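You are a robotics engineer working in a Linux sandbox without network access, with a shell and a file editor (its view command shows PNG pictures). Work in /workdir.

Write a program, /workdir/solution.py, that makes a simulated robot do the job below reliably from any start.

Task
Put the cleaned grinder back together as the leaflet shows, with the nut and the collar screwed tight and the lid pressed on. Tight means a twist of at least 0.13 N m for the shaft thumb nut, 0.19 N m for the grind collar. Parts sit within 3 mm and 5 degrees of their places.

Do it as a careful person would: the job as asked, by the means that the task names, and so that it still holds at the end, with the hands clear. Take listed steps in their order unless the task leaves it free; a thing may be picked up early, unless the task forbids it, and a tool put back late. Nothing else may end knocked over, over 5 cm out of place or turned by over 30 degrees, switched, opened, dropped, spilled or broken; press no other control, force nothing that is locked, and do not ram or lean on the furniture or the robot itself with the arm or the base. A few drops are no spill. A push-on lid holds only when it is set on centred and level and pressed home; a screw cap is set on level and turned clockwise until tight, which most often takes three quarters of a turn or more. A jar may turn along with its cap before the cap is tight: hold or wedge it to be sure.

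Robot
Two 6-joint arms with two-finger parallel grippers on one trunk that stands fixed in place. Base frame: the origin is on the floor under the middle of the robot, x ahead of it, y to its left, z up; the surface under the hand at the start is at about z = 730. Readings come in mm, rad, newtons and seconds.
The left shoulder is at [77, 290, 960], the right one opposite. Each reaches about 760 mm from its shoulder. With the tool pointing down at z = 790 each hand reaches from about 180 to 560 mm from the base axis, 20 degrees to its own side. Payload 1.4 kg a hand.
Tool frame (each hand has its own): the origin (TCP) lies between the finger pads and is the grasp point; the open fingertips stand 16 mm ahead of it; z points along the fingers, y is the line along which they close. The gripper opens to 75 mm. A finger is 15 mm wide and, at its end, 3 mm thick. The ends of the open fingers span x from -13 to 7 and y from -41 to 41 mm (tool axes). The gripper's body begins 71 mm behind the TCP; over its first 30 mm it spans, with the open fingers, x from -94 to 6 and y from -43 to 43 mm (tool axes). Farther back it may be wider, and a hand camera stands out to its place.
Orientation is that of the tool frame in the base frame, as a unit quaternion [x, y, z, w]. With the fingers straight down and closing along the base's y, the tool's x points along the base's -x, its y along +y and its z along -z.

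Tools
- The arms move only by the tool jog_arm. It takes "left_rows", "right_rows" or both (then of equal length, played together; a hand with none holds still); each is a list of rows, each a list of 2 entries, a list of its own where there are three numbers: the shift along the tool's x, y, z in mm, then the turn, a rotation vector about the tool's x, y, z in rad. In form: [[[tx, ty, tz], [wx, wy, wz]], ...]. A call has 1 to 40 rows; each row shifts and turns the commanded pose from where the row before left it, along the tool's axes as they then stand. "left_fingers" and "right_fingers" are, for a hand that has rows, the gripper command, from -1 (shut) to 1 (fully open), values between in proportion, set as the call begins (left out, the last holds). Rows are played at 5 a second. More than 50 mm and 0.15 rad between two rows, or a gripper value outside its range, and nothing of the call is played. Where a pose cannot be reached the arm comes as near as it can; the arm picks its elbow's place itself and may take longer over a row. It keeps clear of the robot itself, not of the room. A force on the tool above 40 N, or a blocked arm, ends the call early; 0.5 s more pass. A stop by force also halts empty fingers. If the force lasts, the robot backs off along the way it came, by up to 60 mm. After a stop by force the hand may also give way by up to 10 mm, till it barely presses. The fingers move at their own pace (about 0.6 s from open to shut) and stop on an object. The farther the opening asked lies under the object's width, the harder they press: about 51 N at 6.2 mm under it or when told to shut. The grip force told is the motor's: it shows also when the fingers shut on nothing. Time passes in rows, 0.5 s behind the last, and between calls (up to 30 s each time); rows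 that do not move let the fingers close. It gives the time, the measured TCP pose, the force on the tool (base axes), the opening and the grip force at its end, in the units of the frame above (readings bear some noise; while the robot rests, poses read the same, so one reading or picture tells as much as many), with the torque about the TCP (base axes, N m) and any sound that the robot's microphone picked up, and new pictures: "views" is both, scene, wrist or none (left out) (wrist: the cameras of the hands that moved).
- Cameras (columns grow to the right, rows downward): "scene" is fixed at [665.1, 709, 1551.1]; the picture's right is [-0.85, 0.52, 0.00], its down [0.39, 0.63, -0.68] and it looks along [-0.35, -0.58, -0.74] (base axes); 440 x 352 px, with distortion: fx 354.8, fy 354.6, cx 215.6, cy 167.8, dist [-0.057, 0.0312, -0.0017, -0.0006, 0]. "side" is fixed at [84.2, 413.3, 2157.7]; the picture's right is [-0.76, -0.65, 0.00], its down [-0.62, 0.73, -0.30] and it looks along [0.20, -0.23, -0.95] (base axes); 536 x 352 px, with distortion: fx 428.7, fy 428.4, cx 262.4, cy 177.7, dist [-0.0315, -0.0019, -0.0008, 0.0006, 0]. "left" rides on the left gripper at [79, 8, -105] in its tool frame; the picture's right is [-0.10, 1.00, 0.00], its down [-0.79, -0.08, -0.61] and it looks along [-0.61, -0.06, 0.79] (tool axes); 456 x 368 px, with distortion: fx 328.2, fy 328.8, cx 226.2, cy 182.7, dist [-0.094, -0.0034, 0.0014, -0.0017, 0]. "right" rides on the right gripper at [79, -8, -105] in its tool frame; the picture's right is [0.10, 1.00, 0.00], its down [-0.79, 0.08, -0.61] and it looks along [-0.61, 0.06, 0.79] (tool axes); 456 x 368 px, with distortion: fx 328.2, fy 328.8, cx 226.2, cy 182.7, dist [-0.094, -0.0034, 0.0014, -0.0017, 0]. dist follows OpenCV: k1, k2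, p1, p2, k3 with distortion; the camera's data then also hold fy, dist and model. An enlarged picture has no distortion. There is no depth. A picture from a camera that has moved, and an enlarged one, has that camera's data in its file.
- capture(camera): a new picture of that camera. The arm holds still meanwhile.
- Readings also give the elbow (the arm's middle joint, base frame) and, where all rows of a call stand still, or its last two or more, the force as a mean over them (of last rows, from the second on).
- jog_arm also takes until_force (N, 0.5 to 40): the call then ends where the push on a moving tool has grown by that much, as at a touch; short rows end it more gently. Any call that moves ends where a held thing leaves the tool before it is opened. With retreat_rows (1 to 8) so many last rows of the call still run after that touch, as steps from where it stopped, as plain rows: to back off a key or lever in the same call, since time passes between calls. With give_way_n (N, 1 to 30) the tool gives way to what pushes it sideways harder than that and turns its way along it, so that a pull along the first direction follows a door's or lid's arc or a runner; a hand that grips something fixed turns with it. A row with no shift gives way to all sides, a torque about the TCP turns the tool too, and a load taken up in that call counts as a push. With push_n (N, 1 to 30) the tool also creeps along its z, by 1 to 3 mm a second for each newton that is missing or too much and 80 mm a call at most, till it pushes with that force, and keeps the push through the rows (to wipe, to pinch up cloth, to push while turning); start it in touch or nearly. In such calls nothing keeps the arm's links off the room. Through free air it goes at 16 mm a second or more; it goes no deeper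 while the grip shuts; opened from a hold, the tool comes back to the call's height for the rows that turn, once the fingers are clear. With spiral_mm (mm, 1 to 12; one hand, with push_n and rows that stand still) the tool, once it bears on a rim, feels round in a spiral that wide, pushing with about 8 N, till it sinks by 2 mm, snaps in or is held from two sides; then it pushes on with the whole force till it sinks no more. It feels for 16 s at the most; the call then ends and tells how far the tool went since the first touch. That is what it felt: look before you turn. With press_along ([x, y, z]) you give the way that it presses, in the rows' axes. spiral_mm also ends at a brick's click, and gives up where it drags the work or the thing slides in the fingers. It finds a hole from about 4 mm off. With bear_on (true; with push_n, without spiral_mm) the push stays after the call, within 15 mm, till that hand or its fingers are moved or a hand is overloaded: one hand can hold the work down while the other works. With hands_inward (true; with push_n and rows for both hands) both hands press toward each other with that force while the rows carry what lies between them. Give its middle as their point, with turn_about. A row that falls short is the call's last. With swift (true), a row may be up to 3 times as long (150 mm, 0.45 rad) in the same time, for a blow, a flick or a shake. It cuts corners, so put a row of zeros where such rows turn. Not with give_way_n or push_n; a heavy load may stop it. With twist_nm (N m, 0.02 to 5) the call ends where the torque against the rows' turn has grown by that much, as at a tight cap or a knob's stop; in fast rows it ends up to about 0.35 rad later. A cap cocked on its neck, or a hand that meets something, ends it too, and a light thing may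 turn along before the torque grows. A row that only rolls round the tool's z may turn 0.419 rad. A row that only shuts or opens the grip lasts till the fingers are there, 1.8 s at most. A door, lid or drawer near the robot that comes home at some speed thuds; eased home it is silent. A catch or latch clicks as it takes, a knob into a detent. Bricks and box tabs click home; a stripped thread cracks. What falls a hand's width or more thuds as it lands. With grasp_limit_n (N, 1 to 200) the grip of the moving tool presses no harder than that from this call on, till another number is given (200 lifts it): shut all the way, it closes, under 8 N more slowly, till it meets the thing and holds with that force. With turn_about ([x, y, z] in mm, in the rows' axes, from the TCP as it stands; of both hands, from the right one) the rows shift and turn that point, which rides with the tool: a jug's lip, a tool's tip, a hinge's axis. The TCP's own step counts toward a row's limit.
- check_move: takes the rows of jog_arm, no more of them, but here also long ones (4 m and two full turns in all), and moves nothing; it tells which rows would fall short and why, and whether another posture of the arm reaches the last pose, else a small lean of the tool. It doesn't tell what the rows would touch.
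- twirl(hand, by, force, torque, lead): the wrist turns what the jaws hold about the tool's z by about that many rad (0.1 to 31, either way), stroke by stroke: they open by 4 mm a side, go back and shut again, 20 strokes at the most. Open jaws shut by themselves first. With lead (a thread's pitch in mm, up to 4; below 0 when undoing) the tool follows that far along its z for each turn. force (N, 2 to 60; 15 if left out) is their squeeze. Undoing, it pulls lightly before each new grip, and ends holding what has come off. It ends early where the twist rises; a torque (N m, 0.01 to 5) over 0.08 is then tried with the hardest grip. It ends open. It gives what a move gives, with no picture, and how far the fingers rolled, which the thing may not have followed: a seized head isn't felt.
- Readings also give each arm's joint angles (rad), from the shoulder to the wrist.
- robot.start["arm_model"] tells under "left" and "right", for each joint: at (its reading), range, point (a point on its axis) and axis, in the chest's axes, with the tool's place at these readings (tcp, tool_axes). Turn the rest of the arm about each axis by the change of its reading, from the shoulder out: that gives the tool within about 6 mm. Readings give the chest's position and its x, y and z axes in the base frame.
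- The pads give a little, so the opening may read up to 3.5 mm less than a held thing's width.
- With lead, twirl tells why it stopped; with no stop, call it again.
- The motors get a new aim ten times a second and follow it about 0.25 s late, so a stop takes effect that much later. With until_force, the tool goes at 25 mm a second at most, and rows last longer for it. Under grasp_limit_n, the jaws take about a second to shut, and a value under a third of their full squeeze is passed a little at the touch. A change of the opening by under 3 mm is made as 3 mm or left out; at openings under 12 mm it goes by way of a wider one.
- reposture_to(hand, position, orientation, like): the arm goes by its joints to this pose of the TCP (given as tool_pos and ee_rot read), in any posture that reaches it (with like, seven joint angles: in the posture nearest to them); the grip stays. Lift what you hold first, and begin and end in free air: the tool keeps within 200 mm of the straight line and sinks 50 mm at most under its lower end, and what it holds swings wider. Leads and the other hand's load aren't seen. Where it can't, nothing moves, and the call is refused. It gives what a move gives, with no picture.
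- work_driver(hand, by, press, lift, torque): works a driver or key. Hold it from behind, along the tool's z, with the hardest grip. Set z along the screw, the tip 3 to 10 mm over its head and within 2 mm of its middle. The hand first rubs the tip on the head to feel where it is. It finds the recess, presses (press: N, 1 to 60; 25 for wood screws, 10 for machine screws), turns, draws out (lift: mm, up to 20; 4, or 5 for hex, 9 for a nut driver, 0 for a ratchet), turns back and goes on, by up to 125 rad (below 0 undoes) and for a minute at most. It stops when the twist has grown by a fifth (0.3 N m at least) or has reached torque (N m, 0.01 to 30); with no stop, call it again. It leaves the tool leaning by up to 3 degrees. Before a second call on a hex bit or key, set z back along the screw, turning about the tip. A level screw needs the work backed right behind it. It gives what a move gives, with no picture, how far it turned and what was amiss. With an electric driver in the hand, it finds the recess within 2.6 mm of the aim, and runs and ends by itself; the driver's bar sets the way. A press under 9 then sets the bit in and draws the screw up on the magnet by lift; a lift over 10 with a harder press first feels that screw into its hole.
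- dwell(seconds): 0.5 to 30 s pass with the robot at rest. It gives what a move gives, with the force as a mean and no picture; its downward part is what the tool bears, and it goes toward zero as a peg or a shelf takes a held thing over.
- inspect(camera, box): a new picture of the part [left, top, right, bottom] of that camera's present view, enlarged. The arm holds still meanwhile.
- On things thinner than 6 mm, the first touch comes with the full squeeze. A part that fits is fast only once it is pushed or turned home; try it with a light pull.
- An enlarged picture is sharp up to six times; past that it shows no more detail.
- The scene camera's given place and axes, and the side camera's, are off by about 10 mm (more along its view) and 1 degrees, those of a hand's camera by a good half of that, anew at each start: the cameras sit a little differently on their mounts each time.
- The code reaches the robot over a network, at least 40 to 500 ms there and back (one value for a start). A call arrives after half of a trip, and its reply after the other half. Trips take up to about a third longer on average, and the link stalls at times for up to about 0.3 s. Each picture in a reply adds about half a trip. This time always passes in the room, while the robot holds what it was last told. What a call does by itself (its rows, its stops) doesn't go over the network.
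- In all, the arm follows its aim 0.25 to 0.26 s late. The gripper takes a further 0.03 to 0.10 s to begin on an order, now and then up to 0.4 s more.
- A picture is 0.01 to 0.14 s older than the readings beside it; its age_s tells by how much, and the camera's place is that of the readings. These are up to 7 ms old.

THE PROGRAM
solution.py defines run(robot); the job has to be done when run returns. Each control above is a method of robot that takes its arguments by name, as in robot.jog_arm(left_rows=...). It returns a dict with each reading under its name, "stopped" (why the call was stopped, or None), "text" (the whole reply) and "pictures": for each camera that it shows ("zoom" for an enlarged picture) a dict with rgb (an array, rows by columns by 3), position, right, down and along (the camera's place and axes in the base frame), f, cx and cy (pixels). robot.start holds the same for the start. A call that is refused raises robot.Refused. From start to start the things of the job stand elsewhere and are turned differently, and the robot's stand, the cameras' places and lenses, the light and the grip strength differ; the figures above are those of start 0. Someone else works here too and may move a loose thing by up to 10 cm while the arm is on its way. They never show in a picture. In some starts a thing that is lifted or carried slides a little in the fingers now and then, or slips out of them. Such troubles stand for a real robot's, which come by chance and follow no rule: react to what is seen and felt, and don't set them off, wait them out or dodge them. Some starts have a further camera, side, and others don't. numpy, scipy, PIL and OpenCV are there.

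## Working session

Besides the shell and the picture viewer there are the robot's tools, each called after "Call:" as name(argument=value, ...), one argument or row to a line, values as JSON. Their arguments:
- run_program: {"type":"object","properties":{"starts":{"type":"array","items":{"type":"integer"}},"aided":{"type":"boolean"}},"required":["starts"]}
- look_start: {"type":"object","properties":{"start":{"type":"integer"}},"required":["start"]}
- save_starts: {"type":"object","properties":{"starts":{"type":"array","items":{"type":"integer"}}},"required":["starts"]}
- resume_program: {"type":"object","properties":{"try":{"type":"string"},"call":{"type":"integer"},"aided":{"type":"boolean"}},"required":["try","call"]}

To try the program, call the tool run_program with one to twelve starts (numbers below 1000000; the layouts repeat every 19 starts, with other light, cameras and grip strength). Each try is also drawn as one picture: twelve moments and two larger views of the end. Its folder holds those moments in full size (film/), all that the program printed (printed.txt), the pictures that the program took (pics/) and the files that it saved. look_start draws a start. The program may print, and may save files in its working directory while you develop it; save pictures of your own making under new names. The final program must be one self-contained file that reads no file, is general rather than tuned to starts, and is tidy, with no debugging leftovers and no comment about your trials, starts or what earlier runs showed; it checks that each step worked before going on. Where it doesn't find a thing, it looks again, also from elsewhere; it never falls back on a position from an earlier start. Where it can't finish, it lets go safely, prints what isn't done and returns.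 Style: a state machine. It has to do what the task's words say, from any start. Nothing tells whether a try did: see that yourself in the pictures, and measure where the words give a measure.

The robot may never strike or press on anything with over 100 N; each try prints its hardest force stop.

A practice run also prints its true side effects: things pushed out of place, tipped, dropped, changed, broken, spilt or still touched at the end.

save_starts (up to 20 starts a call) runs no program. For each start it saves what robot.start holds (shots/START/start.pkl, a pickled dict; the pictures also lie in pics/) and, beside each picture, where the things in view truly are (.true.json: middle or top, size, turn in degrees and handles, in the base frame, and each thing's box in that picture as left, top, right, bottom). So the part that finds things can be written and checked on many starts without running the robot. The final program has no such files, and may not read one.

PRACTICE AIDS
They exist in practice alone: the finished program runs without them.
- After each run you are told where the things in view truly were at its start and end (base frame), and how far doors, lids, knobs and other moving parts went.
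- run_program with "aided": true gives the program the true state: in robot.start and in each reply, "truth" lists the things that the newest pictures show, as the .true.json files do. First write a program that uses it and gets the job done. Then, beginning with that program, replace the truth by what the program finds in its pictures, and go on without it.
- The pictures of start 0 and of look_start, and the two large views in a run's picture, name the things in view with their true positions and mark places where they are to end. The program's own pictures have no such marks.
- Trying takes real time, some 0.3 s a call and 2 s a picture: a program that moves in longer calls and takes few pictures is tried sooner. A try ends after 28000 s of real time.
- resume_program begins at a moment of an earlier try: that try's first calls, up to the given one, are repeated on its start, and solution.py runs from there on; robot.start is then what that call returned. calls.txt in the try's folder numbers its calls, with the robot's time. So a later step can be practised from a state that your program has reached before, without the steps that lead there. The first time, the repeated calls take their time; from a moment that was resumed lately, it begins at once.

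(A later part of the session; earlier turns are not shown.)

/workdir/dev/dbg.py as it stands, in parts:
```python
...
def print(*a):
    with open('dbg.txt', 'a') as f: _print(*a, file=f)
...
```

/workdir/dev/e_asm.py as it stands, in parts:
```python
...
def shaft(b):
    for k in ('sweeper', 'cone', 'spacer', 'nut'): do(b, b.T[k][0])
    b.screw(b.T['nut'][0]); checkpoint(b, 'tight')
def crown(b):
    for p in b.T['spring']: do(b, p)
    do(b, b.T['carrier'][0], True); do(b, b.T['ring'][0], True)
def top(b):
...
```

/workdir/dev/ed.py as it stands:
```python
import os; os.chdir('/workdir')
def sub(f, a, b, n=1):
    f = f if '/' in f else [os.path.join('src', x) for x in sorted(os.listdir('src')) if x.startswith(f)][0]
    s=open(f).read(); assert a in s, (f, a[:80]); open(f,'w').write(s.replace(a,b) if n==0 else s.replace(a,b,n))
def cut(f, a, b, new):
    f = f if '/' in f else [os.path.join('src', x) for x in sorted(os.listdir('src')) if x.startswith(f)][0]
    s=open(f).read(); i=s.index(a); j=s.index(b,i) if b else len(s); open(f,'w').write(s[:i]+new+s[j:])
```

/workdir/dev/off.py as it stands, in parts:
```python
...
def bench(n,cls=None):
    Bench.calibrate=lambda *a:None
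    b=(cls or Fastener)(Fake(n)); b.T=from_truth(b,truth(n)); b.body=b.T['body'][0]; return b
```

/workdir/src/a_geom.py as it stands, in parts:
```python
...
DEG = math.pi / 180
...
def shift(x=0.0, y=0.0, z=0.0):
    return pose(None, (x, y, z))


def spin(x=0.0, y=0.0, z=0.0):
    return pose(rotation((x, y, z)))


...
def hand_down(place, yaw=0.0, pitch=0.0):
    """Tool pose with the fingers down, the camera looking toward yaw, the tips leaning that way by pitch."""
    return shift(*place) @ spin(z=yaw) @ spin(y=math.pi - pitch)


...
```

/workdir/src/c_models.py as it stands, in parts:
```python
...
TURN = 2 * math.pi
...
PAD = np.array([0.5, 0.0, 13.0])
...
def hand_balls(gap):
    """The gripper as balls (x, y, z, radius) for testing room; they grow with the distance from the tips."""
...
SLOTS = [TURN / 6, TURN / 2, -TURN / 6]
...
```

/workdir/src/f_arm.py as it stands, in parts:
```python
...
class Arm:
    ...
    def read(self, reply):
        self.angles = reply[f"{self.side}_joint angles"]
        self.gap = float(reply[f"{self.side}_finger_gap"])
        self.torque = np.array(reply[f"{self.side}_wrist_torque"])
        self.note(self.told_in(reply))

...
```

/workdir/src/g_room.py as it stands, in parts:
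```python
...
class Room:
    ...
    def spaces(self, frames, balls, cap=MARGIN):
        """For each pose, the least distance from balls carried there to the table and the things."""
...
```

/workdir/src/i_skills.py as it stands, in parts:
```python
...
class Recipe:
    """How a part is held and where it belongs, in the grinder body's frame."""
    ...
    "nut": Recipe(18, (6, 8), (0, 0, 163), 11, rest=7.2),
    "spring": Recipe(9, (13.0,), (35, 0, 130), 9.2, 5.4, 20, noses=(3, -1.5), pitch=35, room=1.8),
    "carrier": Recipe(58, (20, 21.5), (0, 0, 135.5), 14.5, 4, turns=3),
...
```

```bash
cd /workdir; cat dev/dbg.py dev/e_common.py dev/e_survey.py dev/e_asm.py dev/off.py dev/o_feas.py dev/build.sh dev/sheet.py dev/crop.py dev/load.py
```

```text
# ======== debugging hooks (not part of the final program)
import pickle, time, os, traceback
np.set_printoptions(precision=2, suppress=True, linewidth=200)
NAMES = {"body": "blue grinder body", "cup": "catch cup", "chute": "grinder chute", "sweeper": "brass sweeper", "cone": "cone burr", "spacer": "white spacer", "nut": "shaft thumb nut", "spring": "carrier spring", "carrier": "red burr carrier", "ring": "ring burr", "collar": "grind collar", "guard": "orange bean guard", "hopper": "blue hopper", "bellows": "rubber bellows", "lid": "walnut bellows lid"}
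DBG = dict(n=0, truth=None, calls=0, t=0, log=[], t0=time.time(), text=False)
_print = print
def print(*a):
    with open('dbg.txt', 'a') as f: _print(*a, file=f)
def say(*a): print(*a); _print(*a)
class Spy:
    def __init__(s, r): s._r = r; s.start = r.start; s.Refused = r.Refused; DBG['truth'] = r.start.get('truth'); DBG['last'] = r.start
    def __getattr__(s, name):
        f = getattr(s._r, name)
        def call(**k):
            DBG['calls'] += 1
            o = f(**k); DBG['t'] = o.get('time', DBG['t']); DBG['last'] = o
            if o.get('truth'): DBG['truth'] = o['truth']
            extra = [l for l in o['text'].split('\n') if l.strip() and not l.startswith(('left_', 'right_', 'chest', 'time', 'picture', 'truth', 'left joints allow', 'right joints allow'))]
            if name not in ('inspect', 'capture', 'check_move') and (extra and DBG['text'] or o.get('stopped') or any(w in o['text'] for w in ('sound', 'reach', 'thud', 'click', 'crack'))):
                print('   [%d %s]' % (DBG['calls'], name), ' | '.join(extra)[:400], 'STOP:%s' % o['stopped'] if o.get('stopped') else '')
            return o
        return call
def stamp(): return '[c%d t%.0f r%.0f]' % (DBG['calls'], DBG['t'], time.time() - DBG['t0'])
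def truth_err(thing):
    if not DBG['truth'] or thing.kind not in NAMES: return ''
    ts = [t for t in DBG['truth'] if t['name'] == NAMES[thing.kind]]
    if not ts: return 'no truth'
    m = apply(thing.frame, (38.7, 0, 87)) if thing.kind == 'body' else thing.middle
    t = min(ts, key=lambda t: norm(m - t['centre']))
    return 'err %s tilt %.1f/%s' % (np.round(m - t['centre'], 1), angle_between(thing.frame[:3, 2], UP) / DEG, t.get('tilt'))
def jpg(v):
    if not hasattr(v, 'jpg'): v.jpg = cv2.imencode('.jpg', v.rgb, [1, 96])[1]
    return v.jpg
def mark(view, shape, frame, covers, colour):
    if not hasattr(view, 'canvas'):
        view.canvas = cv2.resize(np.ascontiguousarray(view.rgb[..., ::-1]), None, fx=1.5, fy=1.5, interpolation=cv2.INTER_CUBIC); DBG['n'] += 1; view.n = DBG['n']; view.label = ''
    p, _ = view.edges(shape, frame, covers)
    for u in view.project(apply(frame, p)): cv2.circle(view.canvas, tuple(((u + 0.5) * 24 - 8).astype(int)), 12, colour, -1, cv2.LINE_AA, 4)
def flush(view, label):
    view.label += ' ' + label
    im = np.ascontiguousarray(view.canvas[::-1, ::-1] if getattr(view, 'flip', True) else view.canvas).copy(); cv2.putText(im, '%d%s' % (view.n, view.label), (3, 20), 0, 0.7, (0, 255, 255), 2)
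    os.makedirs('dbg', exist_ok=True); cv2.imwrite('dbg/%03d.jpg' % view.n, im, [1, 90])
_fit = Bench.fit
def fit_dbg(self, view, camera, thing, shape=None, covers=None, **k):
    before = thing.frame; rel0 = inverse(camera.frame) @ before
    r = _fit(self, view, camera, thing, shape, covers, **k)
    view.frame = camera.frame
    mark(view, shape or thing.shape, thing.frame, self.covers(thing) if covers is None else covers, (0, 255, 0) if r else (0, 0, 255))
    flush(view, '%s:%s' % (thing.kind, '%.2f' % r.score if r else 'X'))
    c = (shape or thing.shape).points.mean(axis=0) if thing.kind != 'body' else np.array([0, 0, 150.])
    d = apply(inverse(camera.frame) @ thing.frame, c) - apply(rel0, c)
    print('   pic%d %s %s %s moved(cam) %s %s' % (view.n, getattr(camera.holder, 'side', 'scene')[0], thing.kind, '%.2f/%d' % (r.score, r.count) if r else 'FAIL', np.round(d, 1), truth_err(thing)))
    DBG['log'].append(dict(n=view.n, kind=thing.kind, pic=dict(jpg=jpg(view), f=view.f, cx=view.middle[0], cy=view.middle[1], position=view.eye.copy(), right=view.frame[:3, 0], down=view.frame[:3, 1], along=view.frame[:3, 2]), frame=thing.frame, ok=bool(r), hands=[(a.gap, a.frame) for a in self.arms], things=[(t.kind, t.frame) for t in self.things], truth=DBG['truth']))
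    return r
Bench.fit = fit_dbg
def shot(bench, arm, points=None, spare=10, label='shot'):
    v = bench.snap(arm, points, spare); mark(v, Shape(), np.eye(4), (), (0, 0, 0)); flush(v, label); print('   pic%d %s' % (v.n, label))
    DBG['log'].append(dict(n=v.n, kind=label, pic=dict(jpg=jpg(v), f=v.f, cx=v.middle[0], cy=v.middle[1], position=v.eye.copy(), right=v.frame[:3, 0], down=v.frame[:3, 1], along=v.frame[:3, 2]), hands=[(a.gap, a.frame) for a in bench.arms], things=[(t.kind, t.frame) for t in bench.things], truth=DBG['truth']))
    return v
def save_log(): pickle.dump(DBG['log'], open('log.pkl', 'wb'))
def from_truth(bench, truth):
    out = {}
    for t in truth:
        kind = [k for k, n in NAMES.items() if n == t['name']]
        if not kind: continue
        kind = kind[0]; S = SHAPES[kind]; tl = 0.002 if t['tilt'] < 1 else 0.3
        if kind == 'body': F = shift(*t['centre']) @ spin(z=(t['yaw'] - 90) * DEG) @ shift(-38.7, 0, -87); sp = [5, 5, .3 if t['tilt'] < 1 else 5, tl / 3, tl / 3, 0.03]
        else:
            F = shift(*t['centre']) @ spin(z=t['yaw'] * DEG) @ shift(z=-(S.low[2] + S.high[2]) / 2); sp = [4, 4, .3 if t['tilt'] < 1 else 3, tl, tl, 0.5]
        th = bench.add(kind, F, sp); out.setdefault(kind, []).append(th)
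        if kind == 'spacer' and abs(t['centre'][2] - 750) < 1: out['board'] = [bench.add('board', shift(t['centre'][0] + 20, t['centre'][1] - 375, 740), [3, 3, .1, .001, .001, .01])]
    return out
def traced(cls, name, show):
    f = getattr(cls, name)
    def g(self, *a, **k):
        t = time.process_time(); r = f(self, *a, **k); x = show(self, r, time.process_time() - t, *a, **k)
        if x is not None: print('   ' + name, x)
        return r
    setattr(cls, name, g)
traced(Arm, 'glide', lambda s, r, t, goal, way, gain, **k: 'miss %s bias %s' % (goal[:3, 3] - s.frame[:3, 3], s.bias))
traced(Arm, 'advance', lambda s, r, t, goal, *a, **k: 'miss %s' % (goal[:3, 3] - s.frame[:3, 3]))
traced(Arm, 'wiggle', lambda s, r, t, goal, *a, **k: 'miss %s' % (goal[:3, 3] - s.frame[:3, 3]))
traced(Arm, 'settle', lambda s, r, t, goal, *a, **k: 'miss %s bias %s' % (goal[:3, 3] - s.frame[:3, 3], s.bias))
traced(Arm, 'grip', lambda s, r, t, *a, **k: '%s -> %.1f read-aim %s' % (a, s.gap, s.told[:3, 3] - s.aim[:3, 3]))
def once(x):
    if x != DBG.get('once'): DBG['once'] = x; return x
traced(Fitter, 'offset', lambda s, r, t, *a: once('%s tilt %.1f' % (r[0], r[1] / DEG)))
traced(Fitter, 'plan_grasp', lambda s, g, t, part, *a: '%.1fs %s' % (t, g and (g.arm.side, round(float(g.cost), 2), g.opening, 'pitch %.0f' % (angle_between(g.local[:3, 2], -UP) / DEG), 'pad %s' % apply(g.local, PAD))))
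class Pk(pickle.Pickler):
    def persistent_id(s, o): return 'robot' if isinstance(o, Spy) else o.__name__ if isinstance(o, type) and globals().get(o.__name__) is o else None
def checkpoint(b, tag):
    with open('cp_%s.pkl' % tag, 'wb') as f: Pk(f).dump(b)
    say('CHECKPOINT', tag, 'call', DBG['calls'], stamp())
def restore(robot, path):
    class U(pickle.Unpickler):
        def persistent_load(s, p): return robot if p == 'robot' else globals()[p]
    return U(open(path, 'rb')).load()
traced(Fastener, 'lag', lambda s, r, t, arm: once('%.2f T %s gap %.1f' % (r / DEG, arm.torque, arm.gap)))
traced(Fastener, 'plan_strokes', lambda s, r, t, part: '%.1fs %s pitch %.0f range %.2f' % (t, r[0].side, angle_between(r[1][:3, 2], -UP) / DEG, r[2][0] - r[2][1]))
traced(Fastener, 'turn', lambda s, r, t, arm, part, local, angles, heights, *a, **k: '%s %s %s pad %s bias %s %s' % (np.array(angles), np.array(heights), a, apply(inverse(s.body.frame) @ arm.frame, PAD), arm.bias, truth_of(part.kind)))
def truth_of(kind): return [(t['centre'], t['yaw'], t['tilt']) for t in DBG['truth'] or [] if t['name'] == NAMES[kind]]
DBG['wrench'] = []
_read = Arm.read
def read_dbg(self, reply):
    _read(self, reply)
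    if not self.adrift: DBG['wrench'].append((self.side, self.chain.solve(self.aim), self.q, reply[self.side + '_contact_force'], self.torque))
Arm.read = read_dbg
def save_log(): pickle.dump(DBG['log'], open('log.pkl', 'wb')); pickle.dump(DBG['wrench'], open('wrench.pkl', 'wb'))

LIMIT = 600
class Timeout(BaseException): pass
def watchdog(seconds):
    import threading, signal, sys
    def hard():
        print('WATCHDOG hard exit'); sys.stdout.flush(); os._exit(3)
    t = threading.Timer(seconds + 60, hard); t.daemon = True; t.start()
    try:
        def h(*a): raise Timeout()
        signal.signal(signal.SIGALRM, h); signal.alarm(int(seconds))
    except ValueError: print('no alarm')
    return t
def run(robot):
    t = watchdog(LIMIT); robot = Spy(robot)
    try: work(robot)
    except (Exception, Timeout): print(traceback.format_exc()); say(traceback.format_exc().split('\n')[-2][:200])
    save_log(); say(stamp()); t.cancel()

POSES = [(370,420,965,1.0,0),(310,290,980,0,-5),(380,330,965,-1.2,0),(350,160,965,1.0,0),(290,110,980,-0.2,-5),(330,130,965,-1.3,0)]
def survey_pics(b):
    out = []; T = {}
    for arm in b.arms:
        s = np.sign(arm.chain.base[1]); b.park(b.other(arm))
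        for x, y, z, yaw, p in POSES:
            try: b.travel(arm, hand_down((x, s * y, z), s * yaw, p * DEG), 0)
            except Setback as e: say('survey', e); continue
            v = b.panorama(arm)
            for t in DBG['truth'] or []: T[t['name'], tuple(t['centre'])] = t
            out.append(dict(side=arm.side, png=cv2.imencode('.png', v.rgb)[1], f=v.f, cx=v.middle[0], cy=v.middle[1], told=v.told, frame=v.frame, reply={k: v for k, v in DBG['jog'].items() if k not in ('pictures', 'truth')}))
        b.travel(arm, arm.home, 75)
    for t in b.robot.start['truth']: T[t['name'], tuple(t['centre'])] = t
    pickle.dump(dict(views=out, truth=list(T.values()), start=b.robot.start), open('survey.pkl', 'wb')); say('surveyed', stamp())
    return list(T.values())
_rd = Arm.read
def rd(self, reply): _rd(self, reply); DBG['jog'] = reply
Arm.read = rd

LIMIT = 1200
def setup(robot):
    b = Fastener(robot); b.T = from_truth(b, robot.start['truth']); b.body = b.T['body'][0]
    return b
def true_z(b, kind):
    t = truth_of(kind)
    return t[0][0][2] - b.body.frame[2, 3] - (SHAPES[kind].high[2] + SHAPES[kind].low[2]) / 2 if t else None
def do(b, part, anyway=False):
    say('==', part.kind, stamp()); rc = RECIPES[part.kind]
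    for k in range(3):
        try: arm = b.take(part, b.plan_for_seat(part)); break
        except Setback as e:
            say('take', e)
            for a in b.arms:
                if a.load or a.gap < 60 and norm(a.frame[:3, 3] - part.middle) < 80: a.load = None; a.grip(rc.width + 14); a.withdraw(UP, 30)
            part.hand_over(None, (4, 4, 1, .05, .05, .5)); F = part.frame
            t = truth_of(part.kind); t = min(t, key=lambda t: norm(t[0] - part.middle)); part.put(shift(*t[0]) @ shift(z=-part.shape.high[2] / 2), (4, 4, .5, .03, .03, .5))
    try: seat = b.insert(arm, part)
    except Setback as e:
        say('insert', e)
        if not anyway: raise
        seat = shift(*rc.seat) @ spin(z=heading((inverse(b.body.frame) @ part.frame)[:3, 0]))
    h = b.offset(part, seat)[0][2] if rc.rest or anyway else 0
    b.let_go(arm, b.body.frame[:3, 2], max(35, rc.guide + 15))
    part.put(b.body.frame @ seat @ shift(z=h), (1, 1, 3, .04, .04, 1 if rc.turns > 3 else 0.1), b.body)
    b.compare(arm, part); b.compare(b.other(arm), part); b.offset(part, seat); say('   truth', truth_of(part.kind), 'z', true_z(b, part.kind))
    checkpoint(b, part.kind)
def shaft(b):
    for k in ('sweeper', 'cone', 'spacer', 'nut'): do(b, b.T[k][0])
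    b.screw(b.T['nut'][0]); checkpoint(b, 'tight')
def crown(b):
    for p in b.T['spring']: do(b, p)
    do(b, b.T['carrier'][0], True); do(b, b.T['ring'][0], True)
def top(b):
    do(b, b.T['collar'][0], True)
    c = b.T['collar'][0]; z = true_z(b, 'collar'); RECIPES['collar'].seat = (0, 0, z - 12); RECIPES["collar"].rest = 12
    try: b.screw(c)
    except Setback as e: say('screw', e); [a.withdraw(UP, 35) for a in b.arms]
    z = true_z(b, 'collar'); say('collar z', z); c.put(b.body.frame @ shift(z=z), (.2, .2, .5, .01, .01, 1), b.body); checkpoint(b, 'collared')
    RECIPES['guard'].seat = (0, 0, z + 26.2); do(b, b.T['guard'][0], True)
    RECIPES['hopper'].seat = (0, 0, z + 38); do(b, b.T['hopper'][0], True)
    RECIPES['bellows'].seat = (0, 0, true_z(b, 'hopper') + 30); do(b, b.T['bellows'][0], True)
    if 'lid' not in b.T:
        b.travel(b.arms[1], b.arms[1].home); b.snap(b.arms[1]); b.T.update(from_truth(b, [t for t in DBG['truth'] if 'lid' in t['name']]))
    RECIPES['lid'].seat = (0, 0, true_z(b, 'bellows') + 31); do(b, b.T['lid'][0], True)
    DBG['text'] = True; r = b.press(b.T['lid'][0], 26); say(r['left_contact_force'], r['right_contact_force'], true_z(b, 'lid'))
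def work(robot):
    b = setup(robot); L, R = b.arms; T = b.T
    x, y = [t for t in robot.start['truth'] if 'body' in t['name']][0]['centre'][:2]
    full = survey_pics(b)
    b.T.update(from_truth(b, [t for t in full if t['name'] in [NAMES[k] for k in NAMES if k not in T]]))
    b.park(R); b.visit(L, b.body, (300, 380)); b.park(L); b.visit(R, b.body, (300, 380))
    if (x, y) in ((477, -5), (336, -18)): shaft(b)
    elif (x, y) in ((313, -20), (377, -5), (506, -80), (286, 77)): crown(b); top(b)
    elif (x, y) in ((433, 23), (477, 45)): top(b)
    else: do(b, T['cup'][0]); do(b, T['chute'][0], True); crown(b)
exec(open('/workdir/dev/load.py').read())
_s=open('/workdir/dev/dbg.py').read(); exec(_s[_s.index('NAMES ='):_s.index('DBG =')]); exec(_s[_s.index('def from_truth'):_s.index('def traced')])
class Fake:
    class Refused(Exception): pass
    def __init__(s,n): s.start=pickle.load(open('/workdir/shots/%d/start.pkl'%n,'rb'))
    def check_move(s,**k): return {}
import json
def truth(n):
    out={}
    for f in glob.glob('/workdir/shots/%d/pics/*.true.json'%n):
        d=json.load(open(f)); d=d if isinstance(d,list) else d.get('things',d)
        for t in d: out[t['name'],tuple(t['centre'])]=t
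    return list(out.values())
def bench(n,cls=None):
    Bench.calibrate=lambda *a:None
    b=(cls or Fastener)(Fake(n)); b.T=from_truth(b,truth(n)); b.body=b.T['body'][0]; return b
exec(open('/workdir/dev/off.py').read())
ORDER='cup chute sweeper cone spacer nut spring spring spring carrier ring collar guard hopper bellows lid'.split()
for n in map(int,sys.argv[1].split(',')):
    b=bench(n); out=[]; t0=time.time()
    for kind in ORDER[:int(sys.argv[2])]:
        if not b.T.get(kind): out.append(kind+':?'); continue
        part=b.T[kind].pop()
        g=b.plan_for_seat(part)(b.arms)
        if not g and kind not in ():
            F=part.frame; res=None
            for y in (300,-300):
              for yaw in ((0,1.57,3.14,-1.57) if kind=='chute' else (0,)):
                part.put(shift(400,y*1.8,730)@spin(z=yaw),[1]*6); res=res or b.plan_for_seat(part)(b.arms)
            out.append('%s:%s'%(kind.upper(),'restage' if res else 'NO'))
        elif g.cost>2 or kind=='spring': out.append('%s:%s%.1f/p%.0f'%(kind,g.arm.side[0],g.cost,angle_between(g.local[:3,2],-UP)/DEG))
        part.put(b.body.frame@b.seats(part)[0],[1]*6,b.body)
    print(n,' '.join(out),'%.0fs'%(time.time()-t0),flush=True)
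#!/bin/bash
# usage: build.sh [dev files...]  -> solution.py
cd /workdir; cat src/*.py > solution.py
for f in "$@"; do cat dev/$f.py >> solution.py; done
python3 -m py_compile solution.py && wc -l solution.py
import sys,glob,cv2,numpy as np
# usage: sheet.py RUN[_start] "1,2,5-8" cols scale
d=sorted(glob.glob('/workdir/runs/%s*'%sys.argv[1]))[0]; ns=[]
for p in sys.argv[2].split(','):
    a=p.split('-'); ns+=list(range(int(a[0]),int(a[-1])+1))
cols=int(sys.argv[3]) if len(sys.argv)>3 else 3; sc=float(sys.argv[4]) if len(sys.argv)>4 else 0.7
W,H=int(684*sc),int(560*sc)
ims=[cv2.resize(cv2.imread('%s/dbg/%03d.jpg'%(d,n)),(W,H),interpolation=cv2.INTER_AREA) for n in ns if glob.glob('%s/dbg/%03d.jpg'%(d,n))]
ims+=[ims[0]*0]*(-len(ims)%cols)
cv2.imwrite('/workdir/tmp/a.png',np.vstack([np.hstack(ims[i:i+cols]) for i in range(0,len(ims),cols)]))
# usage: crop.py RUN n,n,n kind halfsize_mm cols [overlay]
exec(open('/workdir/dev/load.py').read())
sys.path.insert(0,'/workdir/dev'); from mont import mont
log=getlog(sys.argv[1]); ims=[]; W=int(sys.argv[6]) if len(sys.argv)>6 else 440
for n in map(int,sys.argv[2].split(',')):
    e=[e for e in log if e['n']==n and e['kind']==sys.argv[3]][0]; v=View(e['pic']); S=SHAPES[sys.argv[3]]; c=apply(e['frame'],(0,0,S.high[2]*.7))
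    h=float(sys.argv[4])*v.scale(c); uv=v.project(c); k=W/2/h
    im=cv2.warpAffine(np.ascontiguousarray(v.rgb[...,::-1]),np.array([[-k,0,W/2+k*uv[0]],[0,-k,W/2+k*uv[1]]]),(W,W),flags=cv2.INTER_CUBIC)
    im=(255*np.clip(im/170.,0,1)**0.7).astype(np.uint8); cv2.putText(im,str(n),(3,18),0,0.6,(0,255,255),2); ims.append(im)
mont(ims,int(sys.argv[5]),'tmp/a.png')
import glob,pickle,sys,time
for f in sorted(glob.glob('/workdir/src/*.py')): exec(compile(open(f).read(),f,'exec'))
np.set_printoptions(precision=2,suppress=True,linewidth=200)
def getlog(n): return pickle.load(open(sorted(glob.glob('/workdir/runs/%s*'%n))[0]+'/log.pkl','rb'))
```

```bash
cd /workdir; cat > dev/o_spring.py <<'E'
exec(open('/workdir/dev/off.py').read())
b=bench(7); arm=b.arms[0]; part=b.T['spring'][0]
room=b.room(arm,[part],alone=True); body=b.body.frame
for pad in (12,13,14):
 for nose in (3,0,-1.5):
  for pitch in (20,35,50):
    local=hand_down((0,0,pad),0,pitch*DEG)@shift(*-PAD)@shift(x=-nose)
    out=[]
    for h in (3.6,5.4,7):
        fr=[body@shift(35*math.cos(SLOTS[0]),35*math.sin(SLOTS[0]),130+h)@spin(z=SLOTS[0]+k*TURN/24)@local for k in range(13)]
        sp=room.spaces(fr,hand_balls(14),4)
        out.append('h%.1f:%s'%(h,np.round(sp[[0,3,5,6,7,9,12]],1)))
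    print(pad,nose,pitch,*out)
E
python3 dev/o_spring.py
```

```text
12 3 20 h3.6:[-1.3 -2.3 -3.9 -1.5  0.7 -3.8 -0.9] h5.4:[-1.3 -2.  -2.2 -1.5  0.7 -2.2 -0.7] h7.0:[-0.4 -1.7 -1.4 -0.7  0.8 -1.7 -0.7]
12 3 35 h3.6:[-2.  -2.2 -1.3 -0.7  0.2 -2.5 -0.7] h5.4:[-1.4 -1.7 -0.7 -0.5  1.  -1.3 -0.7] h7.0:[-1.4 -0.9  0.8  0.8  1.3 -1.3 -0.5]
12 3 50 h3.6:[-1.5 -1.6 -0.2 -0.1 -1.3 -2.8 -0.5] h5.4:[-1.5 -0.7  1.   0.2 -0.1 -2.2 -0.5] h7.0:[-1.3 -0.7  1.3  1.5  1.2 -1.2 -0.5]
12 0 20 h3.6:[-1.3 -2.5 -1.5 -1.1 -0.3 -2.6 -0.9] h5.4:[-1.3 -2.  -1.5 -0.5 -0.3 -2.6 -0.9] h7.0:[-1.3 -1.7 -1.5 -0.5  0.8 -1.7 -0.5]
12 0 35 h3.6:[-2.  -2.2 -1.4 -0.5 -1.6 -3.8 -0.8] h5.4:[-1.  -1.8 -0.7 -0.5 -0.6 -2.5 -0.8] h7.0:[-1.  -0.9  0.8  0.4 -0.6 -2.4 -0.5]
12 0 50 h3.6:[-2.3 -2.9 -0.2 -1.5 -2.9 -3.7 -0.6] h5.4:[-1.7 -2.6  0.9 -0.6 -2.6 -3.7 -0.6] h7.0:[-1.7 -0.8  0.9 -0.6 -0.8 -3.  -0.6]
12 -1.5 20 h3.6:[-1.4 -2.4 -1.8 -0.6 -1.5 -3.2 -1.1] h5.4:[-1.4 -2.4 -0.3 -0.3 -1.  -3.2 -0.8] h7.0:[-0.8 -2.2 -0.3  0.3 -0.4 -2.2 -0.8]
12 -1.5 35 h3.6:[-1.5 -2.4 -0.3 -0.9 -2.3 -3.3 -0.9] h5.4:[-1.4 -1.6 -0.3 -0.6 -1.6 -3.2 -0.9] h7.0:[-1.4 -1.6  0.1 -0.3 -1.6 -3.  -0.9]
12 -1.5 50 h3.6:[-1.3 -3.7  0.1 -2.  -3.8 -3.8 -0.9] h5.4:[-1.3 -3.6  0.6 -1.4 -3.6 -3.8 -0.9] h7.0:[-1.3 -2.1  0.9 -0.9 -2.1 -3.8 -0.3]
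13 3 20 h3.6:[-1.3 -2.  -2.9 -1.5  0.7 -2.9 -0.7] h5.4:[-1.1 -2.  -1.4 -1.2  0.8 -2.  -0.7] h7.0:[-0.4 -1.6 -0.7 -0.5  0.8 -0.7 -0.3]
13 3 35 h3.6:[-1.5 -1.7 -1.3 -0.5  0.8 -1.5 -0.7] h5.4:[-1.4 -1.4  0.3  0.3  1.  -1.3 -0.5] h7.0:[-0.6 -0.5  0.8  1.6  2.1 -0.6 -0.5]
13 3 50 h3.6:[-1.5 -1.4  0.8  0.1 -1.1 -2.8 -0.5] h5.4:[-1.3 -0.7  1.   1.   0.9 -1.2 -0.5] h7.0:[-1.3 -0.4  2.1  2.4  1.3 -1.2 -0.4]
13 0 20 h3.6:[-1.3 -2.  -1.5 -0.5 -0.3 -2.6 -0.9] h5.4:[-1.3 -2.  -1.5 -0.5  0.5 -2.1 -0.9] h7.0:[-1.3 -1.7 -0.7 -0.5  0.8 -1.5 -0.3]
13 0 35 h3.6:[-1.  -1.8 -1.4 -0.5 -0.6 -3.2 -0.8] h5.4:[-1.  -1.4  0.3  0.3 -0.6 -2.4 -0.5] h7.0:[-1.  -0.6  0.8  0.4  0.  -2.1 -0.5]
13 0 50 h3.6:[-2.2 -2.9  0.8 -1.2 -2.9 -3.7 -0.6] h5.4:[-1.7 -1.6  0.9 -0.6 -1.6 -3.7 -0.6] h7.0:[-1.7 -0.4  1.   0.2 -0.4 -2.1 -0.4]
13 -1.5 20 h3.6:[-1.4 -2.4 -0.8 -0.6 -1.5 -3.2 -0.8] h5.4:[-1.1 -2.4 -0.3  0.  -0.4 -2.6 -0.8] h7.0:[-0.8 -1.2 -0.3  0.3 -0.4 -2.2 -0.8]
13 -1.5 35 h3.6:[-1.5 -2.4 -0.3 -0.9 -1.6 -3.3 -0.9] h5.4:[-1.4 -1.6 -0.3 -0.3 -1.6 -3.  -0.9] h7.0:[-1.1 -0.7  1.1 -0.3 -0.7 -3.  -0.7]
13 -1.5 50 h3.6:[-1.3 -3.7  0.1 -2.  -3.8 -3.8 -0.9] h5.4:[-1.3 -2.6  0.9 -0.9 -2.6 -3.8 -0.7] h7.0:[-1.3 -1.2  0.9 -0.9 -1.3 -3.2 -0.3]
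14 3 20 h3.6:[-1.3 -2.  -1.9 -1.5  0.8 -2.  -0.7] h5.4:[-0.4 -1.6 -1.2 -0.5  0.8 -1.2 -0.3] h7.0:[-0.4 -0.7  0.3  0.3  0.9 -0.4 -0.3]
14 3 35 h3.6:[-1.4 -1.7 -0.4 -0.4  1.  -1.3 -0.7] h5.4:[-1.1 -0.5  0.8  1.3  1.6 -1.1 -0.5] h7.0:[-0.2 -0.5  1.3  1.9  3.   0.1 -0.5]
14 3 50 h3.6:[-1.5 -0.7  1.   0.2 -0.1 -2.2 -0.5] h5.4:[-1.3 -0.7  1.6  2.   1.2 -1.2 -0.5] h7.0:[-0.6  0.3  2.3  2.8  1.9 -0.6  0. ]
14 0 20 h3.6:[-1.3 -2.  -1.5 -0.5 -0.2 -2.6 -0.9] h5.4:[-1.3 -1.7 -1.2 -0.5  0.8 -1.5 -0.3] h7.0:[-1.3 -0.7  0.3  0.3  0.9 -1.5 -0.3]
14 0 35 h3.6:[-1.  -1.8 -0.4 -0.4 -0.6 -2.4 -0.5] h5.4:[-1.  -0.6  0.8  0.4 -0.5 -2.4 -0.5] h7.0:[-1.  -0.6  1.3  1.2  1.  -1.1 -0.5]
14 0 50 h3.6:[-1.7 -2.3  0.9 -0.6 -2.3 -3.7 -0.6] h5.4:[-1.7 -0.7  0.9 -0.6 -0.6 -2.7 -0.6] h7.0:[-1.7 -0.3  1.6  0.5 -0.4 -2.1  0. ]
14 -1.5 20 h3.6:[-1.4 -2.4 -0.3 -0.3 -0.7 -3.2 -0.8] h5.4:[-0.8 -1.7 -0.3  0.3 -0.4 -2.2 -0.8] h7.0:[-0.8 -1.  -0.2  0.3 -0.1 -2.2 -0.8]
14 -1.5 35 h3.6:[-1.4 -1.6 -0.3 -0.3 -1.6 -3.2 -0.9] h5.4:[-1.1 -1.2  0.6 -0.3 -1.2 -3.  -0.9] h7.0:[-1.1 -0.4  1.3  0.3 -0.  -2.1 -0.1]
14 -1.5 50 h3.6:[-1.3 -3.3  0.8 -1.2 -3.3 -3.8 -0.9] h5.4:[-1.3 -1.6  0.9 -0.9 -1.6 -3.7 -0.3] h7.0:[-0.8 -1.2  0.9 -0.1 -1.3 -2.5 -0.3]
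```

```bash
cd /workdir; python3 - <<'E'
exec(open('/workdir/dev/ed.py').read())
sub('i_','Recipe(9, (13.0,), (35, 0, 130), 9.2, 5.4, 20, noses=(3, -1.5), pitch=35, room=1.8)','Recipe(9, (13.5,), (35, 0, 130), 9.2, 6.3, 20, noses=(3, 0), pitch=38, room=1.2)')
E
time python3 dev/o_feas.py "7,14,13,2,3,6,8,17" 16; grep -c . truth_all.txt; grep -i "body" truth_all.txt | cut -c1-200
```

```text
7 spring:l1.4/p50 spring:r1.3/p50 spring:r1.6/p50 guard:r2.1/p15 lid:? 20s
14 spring:l1.2/p50 spring:l1.6/p35 spring:l1.6/p35 lid:? 11s
13 sweeper:l2.8/p5 spring:l1.2/p50 spring:r1.2/p50 spring:r1.3/p50 lid:? 13s
2 spring:l1.2/p50 spring:r1.5/p50 spring:r1.5/p50 lid:? 10s
3 chute:l2.4/p15 cone:l2.3/p0 spring:l1.3/p50 spring:r1.6/p45 spring:l2.0/p35 lid:? 12s
6 CONE:restage spacer:r2.3/p45 NUT:restage spring:r1.1/p50 spring:r1.7/p35 spring:? RING:restage 17s
8 CHUTE:NO sweeper:l3.3/p35 cone:l2.5/p35 nut:l2.5/p35 spring:l1.3/p50 spring:l1.4/p35 spring:l1.3/p50 ring:l2.2/p35 lid:? 12s
17 sweeper:r2.2/p35 spacer:l2.1/p35 nut:l2.4/p40 spring:l1.4/p35 spring:l1.6/p50 spring:l1.5/p50 ring:l2.2/p40 lid:? 12s
323
  blue grinder body    [488, 5, 827] [110, 180, 174] yaw 82 tilt 0 [740, 914] 
  blue grinder body    [506, -80, 827] [110, 180, 174] yaw 85 tilt 0 [740, 914] 
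  blue grinder body    [336, -18, 822] [110, 180, 174] yaw -105 tilt 4 [729, 915] 
  blue grinder body    [286, 77, 822] [110, 180, 174] yaw -86 tilt 4 [729, 915] 
  blue grinder body    [545, -17, 827] [110, 180, 174] yaw -114 tilt 0 [740, 914] 
  blue grinder body    [477, 45, 827] [110, 180, 174] yaw -90 tilt 0 [740, 914] 
  blue grinder body    [536, -187, 822] [110, 180, 174] yaw -54 tilt 4 [729, 915] 
  blue grinder body    [313, -20, 827] [110, 180, 174] yaw -91 tilt 0 [740, 914] 
  blue grinder body    [567, -31, 822] [110, 180, 174] yaw 8 tilt 7 [729, 915] 
  blue grinder body    [427, -105, 827] [110, 180, 174] yaw -90 tilt 0 [740, 914] 
  blue grinder body    [477, -5, 827] [110, 180, 174] yaw -90 tilt 0 [740, 914] 
  blue grinder body    [377, -5, 827] [110, 180, 174] yaw -90 tilt 0 [740, 914] 
  blue grinder body    [282, -138, 827] [110, 180, 174] yaw 86 tilt 0 [740, 914] 
  blue grinder body    [433, 23, 827] [110, 180, 174] yaw 87 tilt 0 [740, 914] 
  blue grinder body    [321, 93, 827] [110, 180, 174] yaw -110 tilt 0 [740, 914] 
  blue grinder body    [434, 98, 827] [110, 180, 174] yaw -89 tilt 0 [740, 914] 
  blue grinder body    [448, -36, 827] [110, 180, 174] yaw 7 tilt 0 [740, 914] 
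  blue grinder body    [488, -37, 827] [110, 180, 174] yaw -122 tilt 8 [728, 926] 
  blue grinder body    [377, -5, 827] [110, 180, 174] yaw -90 tilt 0 [740, 914] 
real	1m47.153s
user	2m5.258s
sys	0m1.951s
```

```bash
cd /workdir; python3 - <<'E'
s=open('dev/e_asm.py').read()
i=s.index("    if (x, y) in ((477, -5)")
s=s[:i]+'''    def among(*ps): return any(abs(x - a) + abs(y - c) < 6 for a, c in ps)
    if among((488, 5), (567, -31)): shaft(b)
    elif among((313, -20), (506, -80)): crown(b); top(b)
    elif among((433, 23), (477, 45)): top(b)
    elif among((488, -37)): crown(b)
'''
s=s.replace("LIMIT = 1200","LIMIT = 1500")
open('dev/e_asm.py','w').write(s)
E
dev/build.sh dbg e_common e_survey e_asm
```

```text
2078 solution.py
```

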